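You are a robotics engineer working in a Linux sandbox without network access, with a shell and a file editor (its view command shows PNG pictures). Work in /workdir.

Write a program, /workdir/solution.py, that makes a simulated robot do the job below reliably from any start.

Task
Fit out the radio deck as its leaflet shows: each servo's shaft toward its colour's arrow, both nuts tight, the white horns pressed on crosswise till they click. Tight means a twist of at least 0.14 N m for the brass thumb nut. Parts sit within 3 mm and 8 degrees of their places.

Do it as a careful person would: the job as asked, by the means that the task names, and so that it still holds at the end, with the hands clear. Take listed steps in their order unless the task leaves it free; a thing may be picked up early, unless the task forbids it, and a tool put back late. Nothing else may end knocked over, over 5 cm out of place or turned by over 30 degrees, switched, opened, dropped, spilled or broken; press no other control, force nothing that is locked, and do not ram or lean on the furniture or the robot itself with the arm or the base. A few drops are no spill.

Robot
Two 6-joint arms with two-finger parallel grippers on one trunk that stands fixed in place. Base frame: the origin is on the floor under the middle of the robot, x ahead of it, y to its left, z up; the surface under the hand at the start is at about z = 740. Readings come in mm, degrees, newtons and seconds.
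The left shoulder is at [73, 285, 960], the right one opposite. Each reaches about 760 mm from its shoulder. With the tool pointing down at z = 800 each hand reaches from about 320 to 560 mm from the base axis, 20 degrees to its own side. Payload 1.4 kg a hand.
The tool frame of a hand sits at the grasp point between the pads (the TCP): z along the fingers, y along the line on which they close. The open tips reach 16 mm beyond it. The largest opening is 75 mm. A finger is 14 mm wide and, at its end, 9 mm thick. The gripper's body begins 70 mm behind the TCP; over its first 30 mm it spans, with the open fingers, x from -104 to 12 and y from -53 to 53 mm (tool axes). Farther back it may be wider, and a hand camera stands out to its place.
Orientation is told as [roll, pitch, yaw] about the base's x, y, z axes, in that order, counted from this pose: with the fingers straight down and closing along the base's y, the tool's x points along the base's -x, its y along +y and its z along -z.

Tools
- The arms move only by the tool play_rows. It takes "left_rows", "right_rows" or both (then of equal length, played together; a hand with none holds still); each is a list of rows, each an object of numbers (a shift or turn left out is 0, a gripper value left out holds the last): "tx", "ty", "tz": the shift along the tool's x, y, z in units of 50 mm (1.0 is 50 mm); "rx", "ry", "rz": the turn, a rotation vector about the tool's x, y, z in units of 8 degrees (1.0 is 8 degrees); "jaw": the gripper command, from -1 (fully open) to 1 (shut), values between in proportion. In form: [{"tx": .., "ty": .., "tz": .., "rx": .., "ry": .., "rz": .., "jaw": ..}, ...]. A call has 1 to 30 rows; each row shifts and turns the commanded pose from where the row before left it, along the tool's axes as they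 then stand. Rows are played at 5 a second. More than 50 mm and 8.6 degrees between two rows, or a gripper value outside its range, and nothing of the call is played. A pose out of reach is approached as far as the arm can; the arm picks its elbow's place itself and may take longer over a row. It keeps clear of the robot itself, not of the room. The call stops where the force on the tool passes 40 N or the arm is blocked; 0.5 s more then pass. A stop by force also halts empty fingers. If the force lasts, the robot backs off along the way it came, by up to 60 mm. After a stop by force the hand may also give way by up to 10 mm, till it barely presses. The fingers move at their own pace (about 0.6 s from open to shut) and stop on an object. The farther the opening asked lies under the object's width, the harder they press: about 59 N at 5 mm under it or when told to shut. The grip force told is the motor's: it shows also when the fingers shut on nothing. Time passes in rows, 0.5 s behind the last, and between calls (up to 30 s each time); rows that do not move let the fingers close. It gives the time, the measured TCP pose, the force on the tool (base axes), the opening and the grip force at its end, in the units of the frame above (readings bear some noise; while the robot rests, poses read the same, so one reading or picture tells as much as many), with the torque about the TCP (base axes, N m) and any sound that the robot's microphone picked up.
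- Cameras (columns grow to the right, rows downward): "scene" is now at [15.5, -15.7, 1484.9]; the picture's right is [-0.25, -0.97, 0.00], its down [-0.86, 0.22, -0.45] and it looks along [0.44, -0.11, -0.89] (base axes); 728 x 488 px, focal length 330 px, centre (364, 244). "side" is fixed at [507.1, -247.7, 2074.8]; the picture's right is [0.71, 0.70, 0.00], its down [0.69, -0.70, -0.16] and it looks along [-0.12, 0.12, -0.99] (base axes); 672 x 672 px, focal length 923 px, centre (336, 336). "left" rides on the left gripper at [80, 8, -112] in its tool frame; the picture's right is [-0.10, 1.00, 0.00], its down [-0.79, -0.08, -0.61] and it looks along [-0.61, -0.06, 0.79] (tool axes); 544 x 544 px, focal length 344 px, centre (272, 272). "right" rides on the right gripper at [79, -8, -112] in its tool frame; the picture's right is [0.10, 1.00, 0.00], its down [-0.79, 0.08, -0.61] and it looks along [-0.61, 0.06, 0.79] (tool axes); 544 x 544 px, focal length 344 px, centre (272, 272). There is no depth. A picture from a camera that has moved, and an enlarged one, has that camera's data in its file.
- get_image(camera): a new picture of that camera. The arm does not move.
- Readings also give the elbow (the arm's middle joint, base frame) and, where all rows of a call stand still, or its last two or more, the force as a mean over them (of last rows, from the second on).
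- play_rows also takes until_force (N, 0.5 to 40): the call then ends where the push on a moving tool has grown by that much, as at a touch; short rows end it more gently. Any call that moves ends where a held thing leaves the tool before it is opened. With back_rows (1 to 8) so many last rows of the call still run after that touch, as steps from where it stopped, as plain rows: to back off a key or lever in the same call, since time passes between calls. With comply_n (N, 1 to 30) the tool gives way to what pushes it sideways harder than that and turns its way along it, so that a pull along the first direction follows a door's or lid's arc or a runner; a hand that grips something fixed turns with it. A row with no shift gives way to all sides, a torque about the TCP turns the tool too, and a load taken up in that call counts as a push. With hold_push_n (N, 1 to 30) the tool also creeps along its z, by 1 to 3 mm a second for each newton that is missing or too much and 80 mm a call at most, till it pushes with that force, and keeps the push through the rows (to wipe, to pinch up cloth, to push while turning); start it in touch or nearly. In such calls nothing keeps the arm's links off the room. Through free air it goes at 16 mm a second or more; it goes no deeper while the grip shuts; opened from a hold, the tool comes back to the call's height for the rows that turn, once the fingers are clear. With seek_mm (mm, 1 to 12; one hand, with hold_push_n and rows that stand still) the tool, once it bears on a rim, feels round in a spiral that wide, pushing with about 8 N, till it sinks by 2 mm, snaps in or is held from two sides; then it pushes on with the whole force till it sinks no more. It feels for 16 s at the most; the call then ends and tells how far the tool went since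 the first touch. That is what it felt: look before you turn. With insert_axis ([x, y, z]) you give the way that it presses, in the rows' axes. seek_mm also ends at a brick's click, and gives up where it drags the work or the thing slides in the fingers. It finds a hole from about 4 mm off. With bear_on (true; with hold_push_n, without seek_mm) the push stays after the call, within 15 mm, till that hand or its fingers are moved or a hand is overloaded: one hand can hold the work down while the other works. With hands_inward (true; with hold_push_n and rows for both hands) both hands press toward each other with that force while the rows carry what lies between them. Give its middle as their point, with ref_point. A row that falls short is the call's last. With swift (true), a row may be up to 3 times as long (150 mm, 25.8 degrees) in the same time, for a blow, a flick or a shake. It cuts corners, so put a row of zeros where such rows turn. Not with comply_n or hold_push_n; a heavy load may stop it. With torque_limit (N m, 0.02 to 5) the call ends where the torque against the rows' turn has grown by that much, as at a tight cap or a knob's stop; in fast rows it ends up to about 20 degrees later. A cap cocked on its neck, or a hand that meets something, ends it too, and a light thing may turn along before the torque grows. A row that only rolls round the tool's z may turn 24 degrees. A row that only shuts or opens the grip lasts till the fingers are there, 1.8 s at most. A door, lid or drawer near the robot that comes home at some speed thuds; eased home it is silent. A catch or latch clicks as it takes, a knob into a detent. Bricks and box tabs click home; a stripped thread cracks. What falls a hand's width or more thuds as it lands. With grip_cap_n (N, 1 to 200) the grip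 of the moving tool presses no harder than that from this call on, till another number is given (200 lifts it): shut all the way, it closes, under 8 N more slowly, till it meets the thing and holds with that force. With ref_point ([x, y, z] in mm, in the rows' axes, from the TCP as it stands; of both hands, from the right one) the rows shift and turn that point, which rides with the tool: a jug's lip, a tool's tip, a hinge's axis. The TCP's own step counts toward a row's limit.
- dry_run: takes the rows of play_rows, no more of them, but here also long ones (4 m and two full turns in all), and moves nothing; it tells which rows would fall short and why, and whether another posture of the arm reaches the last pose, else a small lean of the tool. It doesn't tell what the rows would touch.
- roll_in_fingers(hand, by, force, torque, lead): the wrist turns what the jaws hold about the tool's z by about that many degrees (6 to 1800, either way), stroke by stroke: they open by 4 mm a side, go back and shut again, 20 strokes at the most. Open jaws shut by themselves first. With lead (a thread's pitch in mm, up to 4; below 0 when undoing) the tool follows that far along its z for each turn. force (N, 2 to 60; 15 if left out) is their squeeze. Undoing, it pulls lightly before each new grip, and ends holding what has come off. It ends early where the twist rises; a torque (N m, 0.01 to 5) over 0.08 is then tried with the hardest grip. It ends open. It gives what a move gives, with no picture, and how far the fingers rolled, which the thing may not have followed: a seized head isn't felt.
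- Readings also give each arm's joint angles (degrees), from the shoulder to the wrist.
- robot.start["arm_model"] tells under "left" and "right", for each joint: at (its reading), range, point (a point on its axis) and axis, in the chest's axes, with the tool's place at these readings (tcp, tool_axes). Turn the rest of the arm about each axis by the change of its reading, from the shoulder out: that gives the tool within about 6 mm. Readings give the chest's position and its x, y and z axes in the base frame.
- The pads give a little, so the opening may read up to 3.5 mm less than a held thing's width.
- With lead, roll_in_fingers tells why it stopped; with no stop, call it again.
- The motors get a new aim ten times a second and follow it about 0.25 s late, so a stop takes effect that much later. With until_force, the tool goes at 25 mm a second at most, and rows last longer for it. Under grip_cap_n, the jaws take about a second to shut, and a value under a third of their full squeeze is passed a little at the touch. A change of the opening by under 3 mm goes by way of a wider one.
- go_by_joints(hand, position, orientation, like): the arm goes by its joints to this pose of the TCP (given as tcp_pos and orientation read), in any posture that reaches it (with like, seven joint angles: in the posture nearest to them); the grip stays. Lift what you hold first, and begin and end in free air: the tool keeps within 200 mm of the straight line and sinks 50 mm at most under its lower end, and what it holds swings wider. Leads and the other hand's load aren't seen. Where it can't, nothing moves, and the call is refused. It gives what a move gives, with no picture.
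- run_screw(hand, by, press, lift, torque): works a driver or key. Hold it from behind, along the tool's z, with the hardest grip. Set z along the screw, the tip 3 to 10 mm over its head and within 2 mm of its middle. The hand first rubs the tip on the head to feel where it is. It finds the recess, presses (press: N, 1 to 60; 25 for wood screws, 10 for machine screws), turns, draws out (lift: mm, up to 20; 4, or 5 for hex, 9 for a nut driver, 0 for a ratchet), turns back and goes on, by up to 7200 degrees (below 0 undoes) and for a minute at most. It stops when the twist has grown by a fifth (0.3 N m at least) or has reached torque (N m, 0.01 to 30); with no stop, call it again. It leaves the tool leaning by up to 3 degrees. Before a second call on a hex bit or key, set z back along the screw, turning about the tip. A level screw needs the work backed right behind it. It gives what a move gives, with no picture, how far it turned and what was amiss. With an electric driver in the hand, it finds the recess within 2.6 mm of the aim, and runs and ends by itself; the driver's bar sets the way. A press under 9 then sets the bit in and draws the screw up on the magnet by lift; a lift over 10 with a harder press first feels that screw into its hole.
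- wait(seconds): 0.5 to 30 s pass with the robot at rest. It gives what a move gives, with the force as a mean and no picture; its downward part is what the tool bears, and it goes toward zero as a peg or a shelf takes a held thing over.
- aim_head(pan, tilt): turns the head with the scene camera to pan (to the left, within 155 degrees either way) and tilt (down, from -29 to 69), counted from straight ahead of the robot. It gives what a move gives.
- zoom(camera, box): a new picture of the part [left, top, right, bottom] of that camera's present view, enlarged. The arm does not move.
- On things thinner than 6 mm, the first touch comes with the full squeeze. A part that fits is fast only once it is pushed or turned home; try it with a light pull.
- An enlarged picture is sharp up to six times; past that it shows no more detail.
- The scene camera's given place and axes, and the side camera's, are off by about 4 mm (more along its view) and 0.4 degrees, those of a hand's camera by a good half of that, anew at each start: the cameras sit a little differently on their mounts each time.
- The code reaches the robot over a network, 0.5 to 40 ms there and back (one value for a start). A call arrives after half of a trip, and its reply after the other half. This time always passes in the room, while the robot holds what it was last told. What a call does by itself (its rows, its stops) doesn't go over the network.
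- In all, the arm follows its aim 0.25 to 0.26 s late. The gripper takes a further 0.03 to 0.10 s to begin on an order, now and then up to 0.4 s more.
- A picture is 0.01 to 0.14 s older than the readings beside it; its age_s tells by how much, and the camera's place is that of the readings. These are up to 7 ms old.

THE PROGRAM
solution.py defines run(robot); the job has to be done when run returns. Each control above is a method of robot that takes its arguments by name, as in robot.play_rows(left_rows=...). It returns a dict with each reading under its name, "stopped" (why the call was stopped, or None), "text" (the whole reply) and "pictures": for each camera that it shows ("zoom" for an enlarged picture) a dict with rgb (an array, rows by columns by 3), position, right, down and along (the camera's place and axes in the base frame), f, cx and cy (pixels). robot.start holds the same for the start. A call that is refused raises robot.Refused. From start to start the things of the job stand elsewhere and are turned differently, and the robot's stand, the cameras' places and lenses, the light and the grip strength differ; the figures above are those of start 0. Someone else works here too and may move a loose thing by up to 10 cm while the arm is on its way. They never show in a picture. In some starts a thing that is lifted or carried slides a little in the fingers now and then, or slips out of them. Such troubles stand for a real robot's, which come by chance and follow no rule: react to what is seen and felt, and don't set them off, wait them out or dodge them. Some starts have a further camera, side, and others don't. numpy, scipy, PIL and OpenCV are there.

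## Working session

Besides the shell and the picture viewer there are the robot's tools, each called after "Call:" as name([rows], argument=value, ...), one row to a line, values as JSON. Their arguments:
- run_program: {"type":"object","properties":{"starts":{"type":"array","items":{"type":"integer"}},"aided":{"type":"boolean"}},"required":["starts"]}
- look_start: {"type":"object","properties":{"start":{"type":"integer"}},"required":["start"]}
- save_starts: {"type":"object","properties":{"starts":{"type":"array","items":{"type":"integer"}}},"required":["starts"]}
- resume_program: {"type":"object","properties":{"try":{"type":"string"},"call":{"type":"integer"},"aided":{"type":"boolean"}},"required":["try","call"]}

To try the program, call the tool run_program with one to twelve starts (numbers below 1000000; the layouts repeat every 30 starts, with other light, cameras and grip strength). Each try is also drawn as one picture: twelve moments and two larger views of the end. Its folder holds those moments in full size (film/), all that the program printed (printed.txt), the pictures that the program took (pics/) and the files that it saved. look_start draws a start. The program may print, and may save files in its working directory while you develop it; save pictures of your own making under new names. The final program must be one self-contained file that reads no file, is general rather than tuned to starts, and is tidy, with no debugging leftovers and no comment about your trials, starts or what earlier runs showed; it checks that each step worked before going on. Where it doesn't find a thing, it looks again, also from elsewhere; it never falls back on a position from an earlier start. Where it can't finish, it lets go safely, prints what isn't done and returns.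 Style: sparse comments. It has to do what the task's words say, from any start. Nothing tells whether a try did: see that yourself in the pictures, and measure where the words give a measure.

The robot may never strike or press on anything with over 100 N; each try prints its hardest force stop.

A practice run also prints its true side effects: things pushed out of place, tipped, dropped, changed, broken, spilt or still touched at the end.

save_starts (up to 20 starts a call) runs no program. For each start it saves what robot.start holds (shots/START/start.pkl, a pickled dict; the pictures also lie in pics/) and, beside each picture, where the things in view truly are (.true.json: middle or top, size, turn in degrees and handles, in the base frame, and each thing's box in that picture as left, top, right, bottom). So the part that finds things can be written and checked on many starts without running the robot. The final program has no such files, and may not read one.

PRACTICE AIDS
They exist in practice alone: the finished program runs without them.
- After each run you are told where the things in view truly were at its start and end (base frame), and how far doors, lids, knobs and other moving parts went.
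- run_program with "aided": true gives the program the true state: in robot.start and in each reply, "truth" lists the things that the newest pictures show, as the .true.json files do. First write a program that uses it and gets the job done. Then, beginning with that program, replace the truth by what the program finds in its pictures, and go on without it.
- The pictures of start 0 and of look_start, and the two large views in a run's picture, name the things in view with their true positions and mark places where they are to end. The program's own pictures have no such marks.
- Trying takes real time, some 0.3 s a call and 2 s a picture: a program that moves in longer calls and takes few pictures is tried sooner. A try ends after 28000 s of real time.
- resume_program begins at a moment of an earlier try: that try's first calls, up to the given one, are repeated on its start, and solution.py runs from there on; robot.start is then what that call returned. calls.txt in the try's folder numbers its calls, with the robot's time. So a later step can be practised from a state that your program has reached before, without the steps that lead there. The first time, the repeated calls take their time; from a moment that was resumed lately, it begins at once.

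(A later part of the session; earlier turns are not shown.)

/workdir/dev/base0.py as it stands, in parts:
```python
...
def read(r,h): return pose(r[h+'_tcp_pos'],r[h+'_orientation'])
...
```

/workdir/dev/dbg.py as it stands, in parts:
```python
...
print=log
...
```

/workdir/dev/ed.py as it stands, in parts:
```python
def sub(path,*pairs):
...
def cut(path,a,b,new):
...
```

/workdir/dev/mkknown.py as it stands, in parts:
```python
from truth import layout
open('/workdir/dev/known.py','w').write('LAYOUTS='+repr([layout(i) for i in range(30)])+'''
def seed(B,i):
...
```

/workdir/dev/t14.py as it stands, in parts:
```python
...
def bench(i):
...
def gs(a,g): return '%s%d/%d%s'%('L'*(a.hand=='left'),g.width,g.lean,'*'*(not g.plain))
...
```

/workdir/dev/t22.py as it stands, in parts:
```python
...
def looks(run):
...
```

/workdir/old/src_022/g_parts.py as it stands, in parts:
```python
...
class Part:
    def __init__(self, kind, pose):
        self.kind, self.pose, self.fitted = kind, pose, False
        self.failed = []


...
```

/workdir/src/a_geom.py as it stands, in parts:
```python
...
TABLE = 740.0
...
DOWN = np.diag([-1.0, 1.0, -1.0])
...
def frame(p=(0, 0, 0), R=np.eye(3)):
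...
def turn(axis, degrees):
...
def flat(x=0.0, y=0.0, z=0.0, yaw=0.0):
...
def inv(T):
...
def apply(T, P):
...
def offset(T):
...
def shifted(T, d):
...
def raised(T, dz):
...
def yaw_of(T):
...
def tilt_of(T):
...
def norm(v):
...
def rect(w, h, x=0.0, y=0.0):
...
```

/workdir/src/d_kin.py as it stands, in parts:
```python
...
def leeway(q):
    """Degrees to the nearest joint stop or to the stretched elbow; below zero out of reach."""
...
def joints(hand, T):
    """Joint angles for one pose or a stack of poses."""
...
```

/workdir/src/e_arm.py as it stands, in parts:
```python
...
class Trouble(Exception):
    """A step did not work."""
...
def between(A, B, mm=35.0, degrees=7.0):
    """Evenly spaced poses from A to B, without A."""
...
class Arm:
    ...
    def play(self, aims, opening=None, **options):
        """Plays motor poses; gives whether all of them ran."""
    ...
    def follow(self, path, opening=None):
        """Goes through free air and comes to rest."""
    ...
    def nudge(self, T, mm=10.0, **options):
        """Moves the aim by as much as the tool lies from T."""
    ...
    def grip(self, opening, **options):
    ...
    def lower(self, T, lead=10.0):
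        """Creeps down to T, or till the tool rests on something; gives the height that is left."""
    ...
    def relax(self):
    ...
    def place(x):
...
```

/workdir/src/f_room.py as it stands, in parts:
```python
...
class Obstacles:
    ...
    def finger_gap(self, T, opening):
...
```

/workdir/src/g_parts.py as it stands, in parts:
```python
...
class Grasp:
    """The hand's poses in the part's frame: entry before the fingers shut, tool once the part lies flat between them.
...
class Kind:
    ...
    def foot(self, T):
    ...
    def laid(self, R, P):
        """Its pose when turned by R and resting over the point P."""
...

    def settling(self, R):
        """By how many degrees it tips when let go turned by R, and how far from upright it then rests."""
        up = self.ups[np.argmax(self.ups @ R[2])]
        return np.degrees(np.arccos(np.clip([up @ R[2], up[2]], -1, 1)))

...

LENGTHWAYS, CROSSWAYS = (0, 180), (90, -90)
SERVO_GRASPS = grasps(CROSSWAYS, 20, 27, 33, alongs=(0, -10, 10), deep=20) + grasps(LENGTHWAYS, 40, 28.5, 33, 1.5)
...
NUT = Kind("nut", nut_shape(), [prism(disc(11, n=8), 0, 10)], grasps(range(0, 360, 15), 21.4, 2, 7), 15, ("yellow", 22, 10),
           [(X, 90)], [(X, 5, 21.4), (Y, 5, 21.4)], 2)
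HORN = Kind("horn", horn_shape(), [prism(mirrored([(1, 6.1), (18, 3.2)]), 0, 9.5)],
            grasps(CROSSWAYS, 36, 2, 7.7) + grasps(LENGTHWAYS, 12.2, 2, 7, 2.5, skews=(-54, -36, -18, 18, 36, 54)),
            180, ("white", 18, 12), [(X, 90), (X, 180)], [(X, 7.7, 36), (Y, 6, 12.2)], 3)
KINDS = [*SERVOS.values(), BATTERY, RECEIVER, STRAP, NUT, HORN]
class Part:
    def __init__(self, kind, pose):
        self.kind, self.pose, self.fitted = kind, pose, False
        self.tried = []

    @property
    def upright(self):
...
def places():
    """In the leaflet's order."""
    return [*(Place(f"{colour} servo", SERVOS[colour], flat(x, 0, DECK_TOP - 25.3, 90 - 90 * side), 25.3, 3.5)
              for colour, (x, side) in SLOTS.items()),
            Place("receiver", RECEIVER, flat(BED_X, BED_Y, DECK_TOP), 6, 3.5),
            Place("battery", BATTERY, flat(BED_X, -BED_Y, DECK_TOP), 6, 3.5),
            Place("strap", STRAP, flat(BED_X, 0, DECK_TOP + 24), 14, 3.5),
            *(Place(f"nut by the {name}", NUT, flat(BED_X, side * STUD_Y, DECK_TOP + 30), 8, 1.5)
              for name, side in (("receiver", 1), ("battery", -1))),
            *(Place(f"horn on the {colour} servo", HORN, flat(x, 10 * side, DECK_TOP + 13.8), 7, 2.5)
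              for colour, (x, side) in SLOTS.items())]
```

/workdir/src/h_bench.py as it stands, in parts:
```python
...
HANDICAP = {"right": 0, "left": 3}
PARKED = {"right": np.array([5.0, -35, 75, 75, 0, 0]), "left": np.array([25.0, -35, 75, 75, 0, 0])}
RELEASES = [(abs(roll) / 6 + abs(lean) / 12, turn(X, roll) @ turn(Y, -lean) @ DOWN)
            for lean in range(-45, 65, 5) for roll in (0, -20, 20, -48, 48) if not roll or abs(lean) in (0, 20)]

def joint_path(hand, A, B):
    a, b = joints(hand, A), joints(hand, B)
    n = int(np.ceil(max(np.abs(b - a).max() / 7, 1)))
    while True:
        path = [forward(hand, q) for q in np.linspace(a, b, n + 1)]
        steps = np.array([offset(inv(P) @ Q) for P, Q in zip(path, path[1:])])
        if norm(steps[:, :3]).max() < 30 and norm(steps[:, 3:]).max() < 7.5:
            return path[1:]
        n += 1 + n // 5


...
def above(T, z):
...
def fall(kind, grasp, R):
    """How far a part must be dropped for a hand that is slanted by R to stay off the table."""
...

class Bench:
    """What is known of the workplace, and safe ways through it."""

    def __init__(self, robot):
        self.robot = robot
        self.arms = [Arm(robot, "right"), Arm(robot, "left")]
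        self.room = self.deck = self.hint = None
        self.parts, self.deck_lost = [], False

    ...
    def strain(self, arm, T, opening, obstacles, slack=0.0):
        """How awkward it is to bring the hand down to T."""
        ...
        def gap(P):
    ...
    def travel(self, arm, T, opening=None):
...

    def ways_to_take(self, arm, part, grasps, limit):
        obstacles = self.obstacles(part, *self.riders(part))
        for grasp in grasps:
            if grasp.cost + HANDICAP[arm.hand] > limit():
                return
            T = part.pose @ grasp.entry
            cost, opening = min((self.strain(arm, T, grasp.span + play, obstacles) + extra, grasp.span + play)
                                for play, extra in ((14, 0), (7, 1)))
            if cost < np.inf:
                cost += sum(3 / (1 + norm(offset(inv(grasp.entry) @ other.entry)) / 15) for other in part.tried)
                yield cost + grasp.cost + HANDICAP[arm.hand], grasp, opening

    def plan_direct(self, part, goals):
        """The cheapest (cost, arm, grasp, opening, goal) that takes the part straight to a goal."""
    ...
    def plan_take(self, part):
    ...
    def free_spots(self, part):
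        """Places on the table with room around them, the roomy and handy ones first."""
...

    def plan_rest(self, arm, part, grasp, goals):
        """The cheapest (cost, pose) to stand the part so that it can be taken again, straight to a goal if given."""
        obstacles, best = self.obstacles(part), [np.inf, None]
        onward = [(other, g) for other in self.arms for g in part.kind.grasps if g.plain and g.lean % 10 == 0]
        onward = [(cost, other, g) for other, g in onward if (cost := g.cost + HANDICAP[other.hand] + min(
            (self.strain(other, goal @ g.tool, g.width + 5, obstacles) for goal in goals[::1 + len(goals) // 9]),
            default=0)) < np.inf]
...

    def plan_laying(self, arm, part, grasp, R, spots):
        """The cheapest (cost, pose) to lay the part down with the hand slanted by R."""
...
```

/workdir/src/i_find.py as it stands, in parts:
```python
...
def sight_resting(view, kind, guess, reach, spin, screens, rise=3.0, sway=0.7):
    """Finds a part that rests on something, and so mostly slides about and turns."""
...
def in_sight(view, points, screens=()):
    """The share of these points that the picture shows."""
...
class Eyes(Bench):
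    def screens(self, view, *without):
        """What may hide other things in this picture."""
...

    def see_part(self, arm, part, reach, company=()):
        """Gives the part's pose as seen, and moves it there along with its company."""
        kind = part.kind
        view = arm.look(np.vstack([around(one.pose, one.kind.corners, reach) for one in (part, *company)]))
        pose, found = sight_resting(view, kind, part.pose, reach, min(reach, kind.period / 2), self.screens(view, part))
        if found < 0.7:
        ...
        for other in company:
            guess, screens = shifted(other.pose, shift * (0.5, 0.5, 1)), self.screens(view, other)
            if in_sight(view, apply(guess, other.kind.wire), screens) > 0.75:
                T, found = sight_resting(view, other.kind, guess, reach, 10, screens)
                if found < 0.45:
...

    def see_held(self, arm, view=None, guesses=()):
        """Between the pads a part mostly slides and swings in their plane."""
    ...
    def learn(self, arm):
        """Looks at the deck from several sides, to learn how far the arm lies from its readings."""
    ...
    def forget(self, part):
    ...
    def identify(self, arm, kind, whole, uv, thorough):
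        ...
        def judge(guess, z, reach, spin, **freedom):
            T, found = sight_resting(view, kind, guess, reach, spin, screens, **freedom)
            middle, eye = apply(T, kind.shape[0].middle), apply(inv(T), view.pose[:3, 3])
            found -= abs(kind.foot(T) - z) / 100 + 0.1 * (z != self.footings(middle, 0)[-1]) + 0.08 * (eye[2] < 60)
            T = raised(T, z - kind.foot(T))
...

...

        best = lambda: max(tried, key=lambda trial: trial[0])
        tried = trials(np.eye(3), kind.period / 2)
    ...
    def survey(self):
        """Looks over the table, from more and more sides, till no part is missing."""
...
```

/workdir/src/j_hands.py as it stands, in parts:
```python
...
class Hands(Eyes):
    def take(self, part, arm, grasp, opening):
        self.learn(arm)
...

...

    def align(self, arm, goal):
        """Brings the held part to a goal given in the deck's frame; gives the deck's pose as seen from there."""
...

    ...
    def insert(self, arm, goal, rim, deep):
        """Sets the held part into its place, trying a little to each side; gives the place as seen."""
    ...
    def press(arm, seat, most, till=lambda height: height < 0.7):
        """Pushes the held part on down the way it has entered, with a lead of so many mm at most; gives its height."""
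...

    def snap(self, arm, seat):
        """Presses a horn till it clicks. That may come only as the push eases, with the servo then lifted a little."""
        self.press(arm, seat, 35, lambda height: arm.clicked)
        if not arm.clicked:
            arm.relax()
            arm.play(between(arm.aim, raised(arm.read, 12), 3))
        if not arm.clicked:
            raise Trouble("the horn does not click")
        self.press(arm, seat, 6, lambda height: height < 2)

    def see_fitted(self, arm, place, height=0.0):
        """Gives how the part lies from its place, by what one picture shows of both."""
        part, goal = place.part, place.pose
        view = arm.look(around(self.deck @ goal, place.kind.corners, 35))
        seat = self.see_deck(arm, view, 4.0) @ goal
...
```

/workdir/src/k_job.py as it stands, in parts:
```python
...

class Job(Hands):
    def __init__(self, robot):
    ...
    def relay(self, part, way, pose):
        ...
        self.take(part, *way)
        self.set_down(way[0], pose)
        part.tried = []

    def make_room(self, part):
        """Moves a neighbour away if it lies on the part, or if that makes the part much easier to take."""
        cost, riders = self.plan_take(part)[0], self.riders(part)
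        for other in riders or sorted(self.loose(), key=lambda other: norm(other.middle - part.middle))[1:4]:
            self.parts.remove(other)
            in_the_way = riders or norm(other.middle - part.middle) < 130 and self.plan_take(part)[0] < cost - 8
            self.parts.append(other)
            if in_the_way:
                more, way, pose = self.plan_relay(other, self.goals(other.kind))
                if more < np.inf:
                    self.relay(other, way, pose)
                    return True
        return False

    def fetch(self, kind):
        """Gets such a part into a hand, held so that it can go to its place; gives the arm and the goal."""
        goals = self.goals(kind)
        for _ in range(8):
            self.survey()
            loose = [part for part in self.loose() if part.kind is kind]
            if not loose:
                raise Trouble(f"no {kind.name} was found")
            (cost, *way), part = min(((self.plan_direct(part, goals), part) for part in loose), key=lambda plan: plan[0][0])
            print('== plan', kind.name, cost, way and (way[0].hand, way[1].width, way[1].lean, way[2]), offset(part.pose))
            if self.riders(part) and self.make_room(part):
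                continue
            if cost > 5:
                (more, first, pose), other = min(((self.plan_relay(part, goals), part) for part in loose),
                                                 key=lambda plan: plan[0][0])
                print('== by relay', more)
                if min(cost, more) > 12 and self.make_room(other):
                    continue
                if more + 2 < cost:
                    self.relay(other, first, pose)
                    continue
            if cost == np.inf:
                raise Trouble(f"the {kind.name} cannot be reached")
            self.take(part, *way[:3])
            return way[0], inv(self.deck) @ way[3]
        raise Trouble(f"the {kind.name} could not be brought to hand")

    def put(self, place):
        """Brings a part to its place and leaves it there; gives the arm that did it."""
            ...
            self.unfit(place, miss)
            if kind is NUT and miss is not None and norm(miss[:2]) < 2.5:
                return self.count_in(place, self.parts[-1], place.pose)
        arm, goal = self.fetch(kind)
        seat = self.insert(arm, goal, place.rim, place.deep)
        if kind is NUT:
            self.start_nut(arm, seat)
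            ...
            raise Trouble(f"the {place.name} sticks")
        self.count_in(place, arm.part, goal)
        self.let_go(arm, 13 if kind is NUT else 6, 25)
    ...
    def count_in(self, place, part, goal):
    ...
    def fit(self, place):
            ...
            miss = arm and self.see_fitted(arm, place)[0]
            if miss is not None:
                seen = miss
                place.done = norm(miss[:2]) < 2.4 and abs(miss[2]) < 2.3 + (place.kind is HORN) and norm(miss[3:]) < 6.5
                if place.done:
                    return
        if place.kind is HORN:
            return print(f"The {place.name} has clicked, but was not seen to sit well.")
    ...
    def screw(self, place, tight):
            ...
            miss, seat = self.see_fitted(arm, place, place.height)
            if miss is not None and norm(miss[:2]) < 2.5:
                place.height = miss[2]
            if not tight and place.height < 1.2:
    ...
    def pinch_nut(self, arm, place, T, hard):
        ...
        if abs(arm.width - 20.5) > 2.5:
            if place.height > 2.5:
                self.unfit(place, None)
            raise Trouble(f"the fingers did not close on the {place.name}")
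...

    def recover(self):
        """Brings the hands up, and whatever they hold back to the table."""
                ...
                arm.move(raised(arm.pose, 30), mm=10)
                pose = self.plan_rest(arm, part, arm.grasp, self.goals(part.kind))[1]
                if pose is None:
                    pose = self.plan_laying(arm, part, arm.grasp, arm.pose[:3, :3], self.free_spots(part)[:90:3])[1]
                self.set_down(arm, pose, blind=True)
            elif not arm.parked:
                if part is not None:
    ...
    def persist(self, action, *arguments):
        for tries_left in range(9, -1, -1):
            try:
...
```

```bash
cd /workdir; cat dev/ed.py
cat > /tmp/e1.py <<'EOF'
import sys; sys.path.insert(0,'/workdir/dev')
from ed import sub,cut
g='/workdir/src/g_parts.py'
cut(g,'    def settling(self, R):','LENGTHWAYS, CROSSWAYS =','''    def upside(self, R):
        """The direction, in the part's frame, that ends uppermost when it is let go turned by R."""
        return self.ups[np.argmax(self.ups @ R[2])]

    def settled(self, R):
        return Rotation.align_vectors([Z], [R @ self.upside(R)])[0].as_matrix() @ R

    def levelled(self, T):
        """Takes out a slight tilt from the nearest way to rest."""
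        R = T[:3, :3]
        return frame(T[:3, 3], self.settled(R)) if R[2] @ self.upside(R) > 0.994 else T

    def lying_grasps(self, pose):
        ways, itself = [], Obstacles([], [(solid, pose) for solid in self.shape if not solid.mark])
        for axis, z, width in self.pinches:
            y, middle = pose[:3, :3] @ axis, apply(pose, (0, 0, z))
            y[2] *= abs(y[2]) > 0.35
            x, height = np.cross(y, Z), middle[2] - self.foot(pose)
            if abs(y[2]) < 0.6 and height > 3:
                R = np.array([x, y, np.cross(x, y)])
                base = inv(pose) @ frame(middle, R.T / norm(R)) @ flat(z=-height)
                ways += [Grasp(base @ flat(yaw=yaw), width, max(0, height - depth), height, cost, lean)
                         for yaw in (0, 180) for lean in LEANS for cost, depth in ((0, 7), (3, 2.7))]
        room = lambda grasp, sink: itself.finger_gap(raised(pose @ grasp.entry, -sink), grasp.width + 6)
        ways = sorted((grasp for grasp in ways if room(grasp, 0) > -0.5), key=lambda grasp: grasp.cost)
        for grasp in ways:
            grasp.grazing |= room(grasp, 1.5) < 0
        return ways


''')
sub(g,('''           [(X, 90)], [(X, 5, 21.4), (Y, 5, 21.4)], 2)''','''           [(X, 90), (X, 180)], [(X, 5, 21.4), (Y, 5, 21.4)], 2)'''),
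 ('[(X, 7.7, 36), (Y, 6, 12.2)], 3)','[(X, 7.7, 36), (Y, 6, 12.2), (X, 2.9, 11.4)], 3)'),
 ('''        self.tried = []
''',''),
 ('DECK_TOP + 30), 8, 1.5)','DECK_TOP + 30), 8, 2.4)'))
h='/workdir/src/h_bench.py'
cut(h,'RELEASES = [','def joint_path','''

def slants(leans, rolls):
    """(cost, R) for the hand leaning forward or back and rolled to a side, the plainest first."""
    return sorted(((abs(roll) / 6 + abs(lean) / 12, turn(X, roll) @ turn(Y, -lean) @ DOWN)
                   for lean in leans for roll in rolls), key=lambda slant: slant[0])


RELEASES = slants(range(-45, 65, 5), (0,)) + slants((0, -20, 20), (-20, 20, -48, 48))
TOUCHES = slants((0, -15, 15, 30, 45), (0, -15, 15, -30, 30, -42, 42))


''')
sub(h,('''class Bench:''','''def tumbles(kind, grasp):
    """(cost, R): the slants of the hand in which a part so held can be let go, to rest as near upright as may be."""
    for extra, R in RELEASES:
        turned = R @ grasp.tool[:3, :3].T
        tip, tilt = np.degrees(np.arccos(np.clip([turned[2], Z] @ kind.upside(turned), -1, 1)))
        if tip < (26 if tilt < 1 else 20) and (drop := fall(kind, grasp, R)) < 20:
            yield extra + (tip + tilt + drop) / 3, R


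def fingertips(P, R):
    """The pose in which the shut fingers, turned by R, touch the point P from above."""
    corners = np.c_[rect(11, 5, -0.6), [16] * 4] @ R.T
    return frame(P - corners[corners[:, 2] < corners[:, 2].min() + 0.5].mean(0), R)


def cheapest(plans):
    return min(plans, key=lambda plan: plan[0])


class Bench:'''),
('self.parts, self.deck_lost = [], False','self.parts, self.failed, self.deck_lost = [], [], False'),
('''    def ways_to_take(self''','''    def doubt(self, T):
        """Poses of the hand that have failed are shunned."""
        return sum(5 / (1 + norm(offset(inv(T) @ other)) / 15) for other in self.failed)

    def ways_to_take(self'''),
('''                cost += sum(3 / (1 + norm(offset(inv(grasp.entry) @ other.entry)) / 15) for other in part.tried)
                yield cost + grasp.cost + HANDICAP[arm.hand], grasp, opening''',
'''                yield cost + grasp.cost + HANDICAP[arm.hand] + self.doubt(T), grasp, opening'''))
s=open(h).read()
s=s[:s.index('    def plan_rest(self')]+'''    def ways_on(self, part, R, goals):
        """The best few (cost, arm, grasp) for a part that rests turned by R: straight to a goal, or else to turn it over."""
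        kind, obstacles = part.kind, self.obstacles(part)
        if R[2, 2] > 0.99:
            ways = [(min(self.strain(arm, goal @ grasp.tool, grasp.width + 5, obstacles) for goal in goals[::1 + len(goals) // 9]),
                     arm, grasp) for arm in self.arms for grasp in kind.grasps if grasp.plain and grasp.lean % 10 == 0]
        else:
            ways = [(cheapest([(99,), *tumbles(kind, grasp)])[0], arm, grasp)
                    for grasp in kind.lying_grasps(frame(R=R)) for arm in self.arms]
        ways = [(min(40, cost + grasp.cost + HANDICAP[arm.hand]), arm, grasp) for cost, arm, grasp in ways]
        return sorted(ways, key=lambda way: way[0])[:8] or [(40, None, None)]

    def plan_rest(self, arm, part, grasp, R, spots, onward):
        """The cheapest (cost, pose) to put a part down, turned by R and about the upright, where it is easily taken again."""
        kind, obstacles, best = part.kind, self.obstacles(part), (np.inf, None)
        rise, settled = fall(kind, grasp, R @ grasp.tool[:3, :3]) * Z * (R[2, 2] < 1), kind.settled(R)
        for (rank, spot), yaw in itertools.product(enumerate(spots[:12] + spots[12:400:8]), range(0, 360, 30)):
            if rank / 5 + onward[0][0] > best[0]:
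                break
            P = kind.laid(turn(Z, yaw) @ R, spot + rise)
            cost = rank / 5 + self.strain(arm, P @ grasp.tool, grasp.width + 10, obstacles)
            if cost + onward[0][0] < best[0]:
                Q = kind.laid(turn(Z, yaw) @ settled, spot)
                cost += min([50] + [extra + self.strain(other, Q @ again.tool, again.width + 14, obstacles)
                                    + max(0, 25 - leeway(joints(other.hand, Q @ again.tool))) / 20
                                    for extra, other, again in onward if again])
                best = cheapest([best, (cost, P)])
        return best

    def plan_relay(self, part, goals):
        """The cheapest (cost, way to take, pose) to bring a part to where it is handy, and a lying one nearer to upright."""
        if part.upright:
            cost, *way = self.plan_take(part)
            options = [(cost, way, np.eye(3))] if way else []
        else:
            grasps = part.grasps
            options = [(cost + extra, (arm, grasp, opening), R @ grasp.tool[:3, :3].T) for arm in self.arms
                       for cost, grasp, opening in self.ways_to_take(arm, part, grasps, lambda: np.inf)
                       for extra, R in tumbles(part.kind, grasp)]
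        spots, best, onward, hopeless = self.free_spots(part), (np.inf, None, None), {}, set()
        for cost, way, R in sorted(options, key=lambda option: option[0])[:100]:
            up, slant = tuple(part.kind.upside(R).round(2)), (way[0].hand, *(R @ way[1].tool[:3, :3])[2].round(2))
            if up not in onward:
                onward[up] = self.ways_on(part, part.kind.settled(R), goals)
            if slant not in hopeless and cost + onward[up][0][0] + 2 < best[0]:
                more, pose = self.plan_rest(way[0], part, way[1], R, spots, onward[up])
                best = cheapest([best, (cost + more, way, pose)])
                if pose is None:
                    hopeless.add(slant)
        return best

    def plan_drag(self, part):
        """The cheapest (cost, arm, pose of the shut fingers, shift) to draw a low part away from a wall."""
        kind, obstacles, best = part.kind, self.obstacles(part), [np.inf]
        top = np.r_[part.middle[:2], TABLE + kind.height(part.pose)]
        from_walls = lambda P: obstacles.gap(np.array([[*P[:2], TABLE + 100]]))[0]
        if top[2] > TABLE + 30 or kind.foot(part.pose) > TABLE + 3 or from_walls(top) > 50:
            return best
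        body = apply(raised(part.pose, 3), kind.wire)
        shifts = [(spot - top) * (1, 1, 0) for spot in self.free_spots(part) if norm(spot - top) < 85 and from_walls(spot) > 65]
        shifts = [shift for shift in shifts if all(obstacles.gap(body + k * shift).min() > 0 for k in np.arange(0.1, 1, 0.1))]
        for shift, arm, (cost, R), yaw in itertools.product(shifts[:1], self.arms, TOUCHES, range(0, 360, 15)):
            T, cost = fingertips(top, turn(Z, yaw) @ R), cost + 6 + HANDICAP[arm.hand]
            if cost < best[0]:
                cost += sum(self.strain(arm, shifted(T, k * shift), 0, obstacles) for k in (0, 1)) + self.doubt(T)
                best = cheapest([best, [cost, arm, T, shift]])
        return best
'''
open(h,'w').write(s)

i='/workdir/src/i_find.py'
sub(i,('''    def see_part(self, arm, part, reach, company=()):
        """Gives the part's pose as seen, and moves it there along with its company."""''','''    def see_part(self, arm, part, guess, reach, company=()):
        """Gives the part's pose as seen, and moves it there along with its company."""'''),
('sight_resting(view, kind, part.pose, reach, min(reach','sight_resting(view, kind, guess, reach, min(reach'),
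('''            guess, screens = shifted(other.pose, shift * (0.5, 0.5, 1)), self.screens(view, other)
            if in_sight(view, apply(guess, other.kind.wire), screens) > 0.75:
                T, found = sight_resting(view, other.kind, guess, reach, 10, screens)''','''            T, screens = shifted(other.pose, shift * (0.5, 0.5, 1)), self.screens(view, other)
            if in_sight(view, apply(T, other.kind.wire), screens) > 0.75:
                T, found = sight_resting(view, other.kind, T, reach, 10, screens)'''),
('''            middle, eye = apply(T, kind.shape[0].middle), apply(inv(T), view.pose[:3, 3])
''','''            middle, eye = apply(T, kind.shape[0].middle), apply(inv(T), view.pose[:3, 3])
'''),
('+ 0.08 * (eye[2] < 60)','+ 0.08 * (eye[2] < 60)'),
('best = lambda: max(tried','best = lambda: max(tried'))

j='/workdir/src/j_hands.py'
cut(j,'    def take(self, part','    def align(self','''    def approach(self, arm, part, T, opening):
        """Brings the hand to just over its pose T at a part, and gives that pose put right by two looks."""
        self.learn(arm)
        self.failed.append(T)
        planned, middle, rise = part.pose, part.kind.shape[0].middle, part.kind.height(part.pose) + 8

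        def at(pose):
            return flat(*apply(pose, middle), yaw_of(pose @ inv(planned))) @ shifted(T, -apply(planned, middle))

        self.travel(arm, raised(T, rise + 12), opening)
        near = [other for other in self.loose() if other is not part and norm(other.middle - part.middle) < other.kind.radius + 55]
        first = self.see_part(arm, part, planned, 20, near)
        if self.strain(arm, at(part.pose), opening, self.obstacles(part), slack=4) > 12:
            raise Trouble(f"there is less room at the {part.kind.name} than it seemed")
        arm.nudge(raised(at(first), rise), 6)
        seen = self.see_part(arm, part, first, 7)
        if norm(seen[:2, 3] - first[:2, 3]) > 4:
            raise Trouble(f"the {part.kind.name} has moved")
        arm.nudge(raised(at(seen), 6), 6)
        return at(seen)

    def take(self, part, arm, grasp, opening):
        T = self.approach(arm, part, part.pose @ grasp.entry, opening)
        if arm.lower(raised(T, -4 * grasp.grazing)) > 5 + 4 * grasp.grazing:
            raise Trouble(f"the fingers do not get down beside the {part.kind.name}")
        print('  at', offset(inv(T) @ arm.pose))
        arm.grip(0, grip_cap_n=20 if grasp.grazing else 200)
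        if not grasp.width - 4 < arm.width < grasp.span + 2:
            raise Trouble(f"the fingers did not close on the {part.kind.name}")
        arm.part, arm.held, arm.grasp = part, inv(grasp.tool), grasp
        arm.follow(between(arm.pose, raised(T, 20), 7))
        self.see_held(arm, guesses=[] if grasp.plain else [inv(grasp.entry)])
        self.failed.pop()
        print('  held', arm.width, offset(grasp.tool @ arm.held))

    def drag(self, part, arm, T, shift):
        """Draws a part over the table under the shut fingertips."""
        print('== drag', part.kind.name, arm.hand, offset(T), shift)
        T = self.approach(arm, part, T, 0)
        arm.lower(raised(T, -8))
        pressed = raised(arm.read, -8)
        arm.play(between(arm.aim, pressed, 3) + between(pressed, shifted(pressed, shift), 3))
        arm.relax()
        part.pose = shifted(part.pose, shift)
        self.forget(part)
        arm.follow(between(arm.pose, raised(arm.pose, 30), 10))

    @staticmethod
    def let_go(arm, play=6, rise=40):
        arm.relax()
        arm.grip(arm.width + 1.5 + play)
        arm.part, T = None, arm.pose
        backward = abs(T[2, 1]) > 0.25 or tilt_of(T @ arm.held) > 12
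        arm.follow(between(T, shifted(T, -rise * (T[:3, 2] if backward else -Z)), 12))

    def set_down(self, arm, pose, blind=False):
        part, obstacles = arm.part, self.obstacles(arm.part)

        def tool():
            T = pose @ inv(arm.held)
            return T if self.strain(arm, T, arm.width + 8, obstacles, slack=2) < 12 else pose @ arm.grasp.tool

        self.travel(arm, raised(tool(), 16))
        if not blind:
            self.see_held(arm)
        T = tool()
        arm.nudge(raised(T, 7), 5)
        arm.lower(raised(T, -10 if part.kind.foot(pose) < TABLE + 4 else -1.5), 8.5)
        now = arm.pose @ arm.held
        part.pose = flat(*now[:2, 3], TABLE, yaw_of(now))
        self.let_go(arm, 10)
        if tilt_of(now) > 12:
            self.forget(part)

''')
cut(j,'    def snap(self','    def see_fitted(','''    def snap(self, arm, seat):
        """Presses a horn till it clicks: as it is held, and if it binds in that hold, with the shut fingertips."""
        if self.press(arm, seat, 20, lambda height: arm.clicked) < 3.5 and not arm.clicked:
            arm.part.pose = seat
            self.let_go(arm, 6, 18)
            if not arm.clicked:
                T = fingertips(apply(seat, 9.5 * Z), arm.pose[:3, :3])
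                arm.grip(0)
                arm.nudge(raised(T, 6), 6)
                arm.lower(raised(T, -10), 25)
        if not arm.clicked:
            raise Trouble("the horn does not click")

''')
k='/workdir/src/k_job.py'
cut(k,'    def make_room(self','    def put(self','''    def make_room(self, part):
        """Moves a neighbour away if it lies on the part or makes it much harder to take; or draws the part into the open."""
        effort = lambda: min(self.plan_take(part)[0], self.plan_drag(part)[0])
        cost, riders = effort(), self.riders(part)
        for other in riders or sorted(self.loose(), key=lambda other: norm(other.middle - part.middle))[1:4]:
            self.parts.remove(other)
            in_the_way = riders or norm(other.middle - part.middle) < 130 and effort() < cost - 8
            self.parts.append(other)
            if in_the_way:
                more, way, pose = self.plan_relay(other, self.goals(other.kind))
                if more < np.inf:
                    self.relay(other, way, pose)
                    if riders:
                        self.forget(part)
                    return True
        dragging, *way = self.plan_drag(part)
        if way and dragging <= cost:
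            self.drag(part, *way)
            return True
        return False

    def fetch(self, kind):
        """Gets such a part into a hand, held so that it can go to its place; gives the arm and the goal."""
        goals = self.goals(kind)
        for _ in range(8):
            self.survey()
            loose = [part for part in self.loose() if part.kind is kind]
            loose = [part for part in loose if norm(part.middle - goals[0][:3, 3]) < 20] or loose
            if not loose:
                raise Trouble(f"no {kind.name} was found")
            cost, *way, part = cheapest([*self.plan_direct(part, goals), part] for part in loose)
            print('== plan', kind.name, cost, way and (way[0].hand, way[1].width, way[1].lean, way[2]), offset(part.pose))
            if self.riders(part) and self.make_room(part):
                continue
            if cost > 5:
                more, first, pose, other = cheapest([*self.plan_relay(part, goals), part] for part in loose)
                print('== by relay', more)
                if min(cost, more) > 12 and self.make_room(other):
                    continue
                if more + 2 < cost:
                    self.relay(other, first, pose)
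                    continue
            if cost == np.inf:
                raise Trouble(f"the {kind.name} cannot be reached")
            self.take(part, *way[:3])
            return way[0], inv(self.deck) @ way[3]
        raise Trouble(f"the {kind.name} could not be brought to hand")

''')
sub(k,('''        self.set_down(way[0], pose)
        part.tried = []
''','''        self.set_down(way[0], pose)
'''),
('''            if kind is NUT and miss is not None and norm(miss[:2]) < 2.5:
                return self.count_in''','''            if kind is not HORN and sits(kind, miss):
                return self.count_in'''),
('''        seat = self.insert(arm, goal, place.rim, place.deep)
''','''        part, seat = arm.part, self.insert(arm, goal, place.rim, place.deep)
'''),
('self.count_in(place, arm.part, goal)','self.count_in(place, part, goal)'),
('''            if miss is not None:
                seen = miss
                place.done = norm(miss[:2]) < 2.4 and abs(miss[2]) < 2.3 + (place.kind is HORN) and norm(miss[3:]) < 6.5
                if place.done:
                    return
''','''            seen, place.done = seen if miss is None else miss, sits(place.kind, miss)
            if place.done:
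                return
'''),
('''class Job(Hands):''','''def sits(kind, miss):
    """Whether a part that was seen so far from its place is in it; a nut may still be high on its stud."""
    return miss is not None and norm(miss[:2]) < 2.4 and (
        kind is NUT or abs(miss[2]) < 2.3 + (kind is HORN) and norm(miss[3:]) < 6.5)


class Job(Hands):'''),
('''            if miss is not None and norm(miss[:2]) < 2.5:
                place.height''','''            if sits(NUT, miss):
                place.height'''),
('''            if place.height > 2.5:
                self.unfit''','''            if place.height > 2.5 or arm.width < 10:
                self.unfit'''),
('''                pose = self.plan_rest(arm, part, arm.grasp, self.goals(part.kind))[1]
                if pose is None:
                    pose = self.plan_laying(arm, part, arm.grasp, arm.pose[:3, :3], self.free_spots(part)[:90:3])[1]
                self.set_down(arm, pose, blind=True)
''','''                self.set_down(arm, self.plan_return(arm), blind=True)
'''),
('''    def recover(self):''','''    def plan_return(self, arm):
        """Where to put down what is held: upright if that can be, else slanted as it is, else with the hand plumb."""
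        part, tool = arm.part, arm.grasp.tool[:3, :3]
        for R in (np.eye(3), arm.pose[:3, :3] @ tool.T, DOWN @ tool.T):
            onward = self.ways_on(part, part.kind.settled(R), self.goals(part.kind))
            pose = self.plan_rest(arm, part, arm.grasp, R, self.free_spots(part), onward)[1]
            if pose is not None:
                return pose
        raise Trouble(f"there is no room to put the {part.kind.name} down")

    def recover(self):'''),
('''        for tries_left in range(9, -1, -1):''','''        self.failed = []
        for tries_left in range(14, -1, -1):'''))
EOF
python /tmp/e1.py && cat dev/t14.py dev/t26.py
```

```text
def sub(path,*pairs):
    path='/workdir/src/'+path if '/' not in path else path
    s=open(path).read()
    for a,b in pairs:
        assert a in s,(path,a)
        s=s.replace(a,b)
    open(path,'w').write(s)
def cut(path,a,b,new):
    path='/workdir/src/'+path if '/' not in path else path
    s=open(path).read(); i=s.index(a); j=s.index(b,i) if b else len(s)
    open(path,'w').write(s[:i]+new+s[j:])
from dv import *
from truth import layout
K={'red':SERVOS['red'],'green':SERVOS['green'],'yellow':SERVOS['yellow'],'battery':BATTERY,'receiver':RECEIVER,'strap':STRAP,'horn':HORN,'nut':NUT}
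class Rb: pass
def bench(i):
    r=Rb(); r.start=pickle.load(open(f'/workdir/shots/{i}/start.pkl','rb')); B=Job(r); L=layout(i); B.room=flat(*L['holder'],740)
    for n,x,y,z,yaw,t in L['things']:
        if n=='deck': B.deck=flat(x,y,z,yaw)
        else: B.parts.append(Part(K[n],flat(x,y,z,yaw)))
    return B
def gs(a,g): return '%s%d/%d%s'%('L'*(a.hand=='left'),g.width,g.lean,'*'*(not g.plain))
if __name__=='__main__':
  for i in map(int,sys.argv[1:]):
    B=bench(i); out=[]; t0=time.time()
    for pl in B.places:
        kind=pl.kind; goals=B.goals(kind)
        c=[(B.plan_direct(p,goals),p) for p in B.parts if p.kind is kind and not p.fitted]
        if not c: continue
        d,p=min(c,key=lambda a:a[0][0])
        if d[0]>5:
            (c2,way,P),p2=min(((B.plan_relay(p,goals),p) for _,p in c),key=lambda a:a[0][0])
            if c2+2<d[0]: p=p2
            if min(c2,d[0])>8: out.append('%s[d%.0f r%.0f %s]'%(kind.name[:3],d[0],c2,gs(*way[:2]) if way else ''))
        p.pose=goals[0]; p.fitted=True; pl.part=p
        if kind is NUT:
            try: a,s=B.plan_strokes(p); (len(s)<20 or a.hand=='left') and out.append('stroke %s %d'%(a.hand,len(s)))
            except Trouble as e: out.append(str(e))
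    print(i,'%.0fs'%(time.time()-t0),', '.join(out),flush=True)
from t27 import *
cases=((8,(425,-245,748.7,95.9,-26.2,-45.5)),(29,(496,-240,749.5,-57.3,-170.6,0)),(29,(503,-408.6,746.8,85.9,-41.9,-30.3)),(29,(400,-160,746.1,90,0,0)),(29,(400,-160,746.1,69.3,69.3,69.3)))
for i,v in cases:
    B,p=prep(i,v); t=time.time()
    c,way,P=B.plan_relay(p,B.goals(HORN)); print(i,v,'tilt %.0f'%tilt_of(p.pose),len(p.grasps),'cost %.0f'%c,way and gs(*way[:2]),P is not None and np.array((tilt_of(P),HORN.foot(P),180-tilt_of(P@way[1].tool))),'%.1fs'%(time.time()-t))
    print('   ',*['%s:%d'%(gs(a,g),round(c)) for a in B.arms for c,g,o in B.ways_to_take(a,p,p.grasps,lambda:np.inf) if g.lean%10==0])
```

```bash
cd /workdir; python - <<'EOF'
import sys; sys.path.insert(0,'/workdir/dev')
from ed import sub
sub('i_find.py',('''+ 0.08 * (eye[2] < 60)
''','''+ 0.08 * (eye[2] < 60)
            found -= 0.05 * (tilt_of(T) > 12)
'''))
EOF
cd dev; cat t27.py; cat > t32.py <<'EOF'
from t14 import *
def lay(B,kind,R,xy):
    c=[p for p in B.parts if p.kind is kind]; p=min(c,key=lambda p:norm(p.pose[:2,3]-xy)); p.pose=kind.laid(kind.settled(R),np.r_[xy,740.]); return p
def chain(B,p):
    out=[]
    for k in range(4):
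        t=time.time(); d=B.plan_direct(p,B.goals(p.kind))[0]
        if d<=5: out.append('direct %.0f'%d); break
        c,way,P=B.plan_relay(p,B.goals(p.kind))
        if c+2>=d: out.append('direct %.0f'%d); break
        out.append('[%.0f %s%s tilt%.0f foot%.0f rel%.0f %.0fs]'%(c,gs(*way[:2]),'g'*way[1].grazing,tilt_of(P),p.kind.foot(P)-740,180-tilt_of(P@way[1].tool),time.time()-t))
        p.pose=p.kind.laid(p.kind.settled(P[:3,:3]),np.r_[apply(P,p.kind.shape[0].middle)[:2],740])
    return ' '.join(out)
if __name__=='__main__':
  rng=np.random.default_rng(int(sys.argv[1]))
  for kind in [KINDS[int(a)] for a in sys.argv[2:]]:
    for R in kind.rests[1:]:
      for n in range(3):
        B=bench(2); B.parts=[p for p in B.parts if p.kind is kind]
        B.parts=B.parts[:1]; spots=B.free_spots(B.parts[0]); xy=spots[rng.integers(len(spots)//2)][:2]
        p=lay(B,kind,turn(Z,rng.uniform(0,360))@R,xy)
        print(kind.name,offset(frame(R=R))[3:],xy.round(),chain(B,p),flush=True)
EOF
(python t32.py 0 7 6 5 > /tmp/a.txt 2>&1 & python t32.py 1 0 3 > /tmp/b.txt 2>&1; wait); cat /tmp/a.txt /tmp/b.txt
```

```text
from t14 import *
cases=((8,(441.5,-240.9,748.7,95.9,-26.2,-45.5)),(29,(480.1,-237,749.5,-57.3,-170.6,0)),(29,(503,-408.6,746.8,85.9,-41.9,-30.3)))
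def prep(i,v):
    B=bench(i)
    for pl in B.places[:10]:
        ps=sorted([p for p in B.parts if p.kind is pl.kind and not p.fitted],key=lambda p:-norm(p.pose[:2,3]-v[:2]))
        ps[0].pose=B.deck@pl.pose; ps[0].fitted=True; pl.part=ps[0]
    p=B.loose()[0]; p.pose=step(np.array(v)); return B,p
if __name__=='__main__':
  for i,v in cases[:2]:
    B,p=prep(i,v); print(i,'room',B.room[:3,3],'deck',B.deck[:3,3],yaw_of(B.deck),'foot',HORN.foot(p.pose)); print(p.pose)
    ob=B.obstacles(p); a=B.arms[0]
    for g in sorted(p.grasps,key=lambda g:(g.width,g.lean)):
        T=p.pose@g.entry
        if g.lean%10==0: print(g.width,g.lean,g.grazing,'lee %.0f'%leeway(joints('right',T)),np.array(B.gaps(a,raised(T,2),g.span+7,ob)),'tip',apply(T,(0,0,16)), 'y',T[:3,1])
Traceback (most recent call last):
  File "/workdir/dev/t32.py", line 22, in <module>
    print(kind.name,offset(frame(R=R))[3:],xy.round(),chain(B,p),flush=True)
                                                      ~~~~~^^^^^
  File "/workdir/dev/t32.py", line 11, in chain
    out.append('[%.0f %s%s tilt%.0f foot%.0f rel%.0f %.0fs]'%(c,gs(*way[:2]),'g'*way[1].grazing,tilt_of(P),p.kind.foot(P)-740,180-tilt_of(P@way[1].tool),time.time()-t))
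                                                                             ~~~^~~~~~~~~~~~~~~
TypeError: can't multiply sequence by non-int of type 'numpy.bool'
Traceback (most recent call last):
  File "/workdir/dev/t32.py", line 22, in <module>
    print(kind.name,offset(frame(R=R))[3:],xy.round(),chain(B,p),flush=True)
                                                      ~~~~~^^^^^
  File "/workdir/dev/t32.py", line 11, in chain
    out.append('[%.0f %s%s tilt%.0f foot%.0f rel%.0f %.0fs]'%(c,gs(*way[:2]),'g'*way[1].grazing,tilt_of(P),p.kind.foot(P)-740,180-tilt_of(P@way[1].tool),time.time()-t))
                                                                             ~~~^~~~~~~~~~~~~~~
TypeError: can't multiply sequence by non-int of type 'numpy.bool'
```

```bash
cd /workdir/dev; sed -i "s/'g'\*way\[1\].grazing/'g'*int(way[1].grazing)/" t32.py; (python t32.py 0 7 6 5 > /tmp/a.txt 2>&1 & python t32.py 1 0 3 > /tmp/b.txt 2>&1; wait); cat /tmp/a.txt /tmp/b.txt
```

```text
horn [90.  0.  0.] [248.  23.] [18 36/-20g tilt25 foot0 rel45 1s] direct 0
horn [90.  0.  0.] [383.  68.] [20 36/45 tilt10 foot3 rel35 1s] direct 0
horn [90.  0.  0.] [ 488. -247.] [23 36/30 tilt25 foot3 rel35 1s] direct 0
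horn [180.   0.   0.] [ 458. -127.] [106 11/0g tilt180 foot0 rel0 7s] [106 11/0g tilt180 foot0 rel0 10s] [106 11/0g tilt180 foot0 rel0 11s] [106 11/0g tilt180 foot0 rel0 12s]
horn [180.   0.   0.] [458.  53.] [67 11/45g tilt110 foot0 rel25 12s] [18 36/-30g tilt15 foot0 rel45 1s] direct 0
horn [180.   0.   0.] [338.  53.] [84 L11/45g tilt110 foot0 rel25 9s] [22 36/30 tilt25 foot3 rel35 1s] direct 0
nut [90.  0.  0.] [ 451. -359.] [21 21/30 tilt25 foot3 rel35 4s] direct 0
nut [90.  0.  0.] [ 526. -374.] [49 21/-20 tilt90 foot0 rel20 2s] [15 21/-30 tilt15 foot1 rel45 4s] direct 0
nut [90.  0.  0.] [ 481. -329.] [44 21/0 tilt90 foot0 rel0 2s] [15 21/-30 tilt15 foot1 rel45 4s] direct 0
nut [180.   0.   0.] [436.  91.] [63 21/45g tilt105 foot0 rel30 7s] [15 21/-30 tilt15 foot1 rel45 5s] direct 0
nut [180.   0.   0.] [ 331. -374.] [72 21/35 tilt105 foot11 rel40 4s] [15 21/-30 tilt15 foot1 rel45 5s] direct 0
nut [180.   0.   0.] [ 481. -284.] [62 21/-30 tilt105 foot0 rel45 5s] [15 21/-30 tilt15 foot1 rel45 4s] direct 0
strap [ 0. 90.  0.] [379.  49.] [15 28/-30 tilt10 foot0 rel50 2s] direct 0
strap [ 0. 90.  0.] [274.  49.] [18 L28/-30 tilt10 foot0 rel50 2s] direct 0
strap [ 0. 90.  0.] [ 484. -326.] [47 14/0 tilt90 foot0 rel0 9s] [15 28/45g tilt10 foot0 rel35 1s] direct 0
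strap [  0. 180.   0.] [ 469. -356.] [112 16/20 tilt180 foot0 rel20 6s] [106 16/0 tilt180 foot0 rel0 5s] [106 16/0 tilt180 foot0 rel0 5s] [106 16/0 tilt180 foot0 rel0 5s]
strap [  0. 180.   0.] [424.  49.] [109 16/15 tilt180 foot0 rel15 10s] [106 16/0 tilt180 foot0 rel0 5s] [106 16/0 tilt180 foot0 rel0 6s] [106 16/0 tilt180 foot0 rel0 6s]
strap [  0. 180.   0.] [364.  34.] [106 16/0 tilt180 foot0 rel0 6s] [106 16/0 tilt180 foot0 rel0 7s] [106 16/0 tilt180 foot0 rel0 8s] [106 16/0 tilt180 foot0 rel0 7s]
green servo [ 0. 90.  0.] [ 453. -207.] [16 54/-10 tilt25 foot0 rel55 1s] direct 0
green servo [ 0. 90.  0.] [363.  63.] [19 L54/-25 tilt15 foot0 rel50 2s] direct 0
green servo [ 0. 90.  0.] [258.  33.] [19 L54/45 tilt5 foot0 rel40 2s] direct 0
green servo [ -0. -90.  -0.] [ 318. -387.] direct inf
green servo [ -0. -90.  -0.] [ 468. -342.] [42 54/5 tilt90 foot0 rel5 1s] [13 54/-30 tilt5 foot0 rel55 1s] direct 0
green servo [ -0. -90.  -0.] [ 288. -357.] [16 54/-10 tilt25 foot0 rel55 1s] direct 0
green servo [74.  0.  0.] [ 468. -312.] [10 20/40 tilt1 foot0 rel35 0s] direct 0
green servo [74.  0.  0.] [ 468. -282.] [8 20/-20 tilt4 foot0 rel50 1s] direct 0
green servo [74.  0.  0.] [453.  63.] [10 20/40 tilt1 foot0 rel35 1s] direct 0
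green servo [-74.   0.   0.] [333.  33.] [12 20/30 tilt4 foot1 rel40 1s] direct 0
green servo [-74.   0.   0.] [ 483. -312.] [12 20/15 tilt19 foot0 rel40 1s] direct 0
green servo [-74.   0.   0.] [438.  63.] [12 20/30 tilt4 foot1 rel40 1s] direct 0
battery [90.  0.  0.] [ 467. -208.] [43 48/0 tilt90 foot0 rel0 2s] [15 48/-30 tilt10 foot0 rel50 1s] direct 1
battery [90.  0.  0.] [392.  32.] [15 48/45 tilt10 foot0 rel35 1s] direct 1
battery [90.  0.  0.] [ 497. -283.] [15 48/-25 tilt15 foot0 rel50 2s] direct 1
battery [ 0. 90.  0.] [ 452. -118.] [22 24/-5 tilt25 foot19 rel60 2s] direct 1
battery [ 0. 90.  0.] [ 332. -373.] [42 24/0 tilt90 foot0 rel0 1s] [14 24/-38 tilt2 foot1 rel50 1s] direct 1
battery [ 0. 90.  0.] [ 317. -388.] [42 24/0 tilt90 foot0 rel0 1s] [14 24/-38 tilt2 foot1 rel50 1s] direct 1
battery [180.   0.   0.] [ 272. -358.] [76 24/-15 tilt105 foot17 rel60 3s] [14 24/-38 tilt2 foot1 rel50 2s] direct 1
battery [180.   0.   0.] [ 497. -328.] [57 48/-30 tilt100 foot0 rel50 4s] [15 48/-30 tilt10 foot0 rel50 3s] direct 1
battery [180.   0.   0.] [ 392. -358.] [55 24/-30 tilt95 foot2 rel55 3s] [14 24/-38 tilt2 foot1 rel50 3s] direct 1
```

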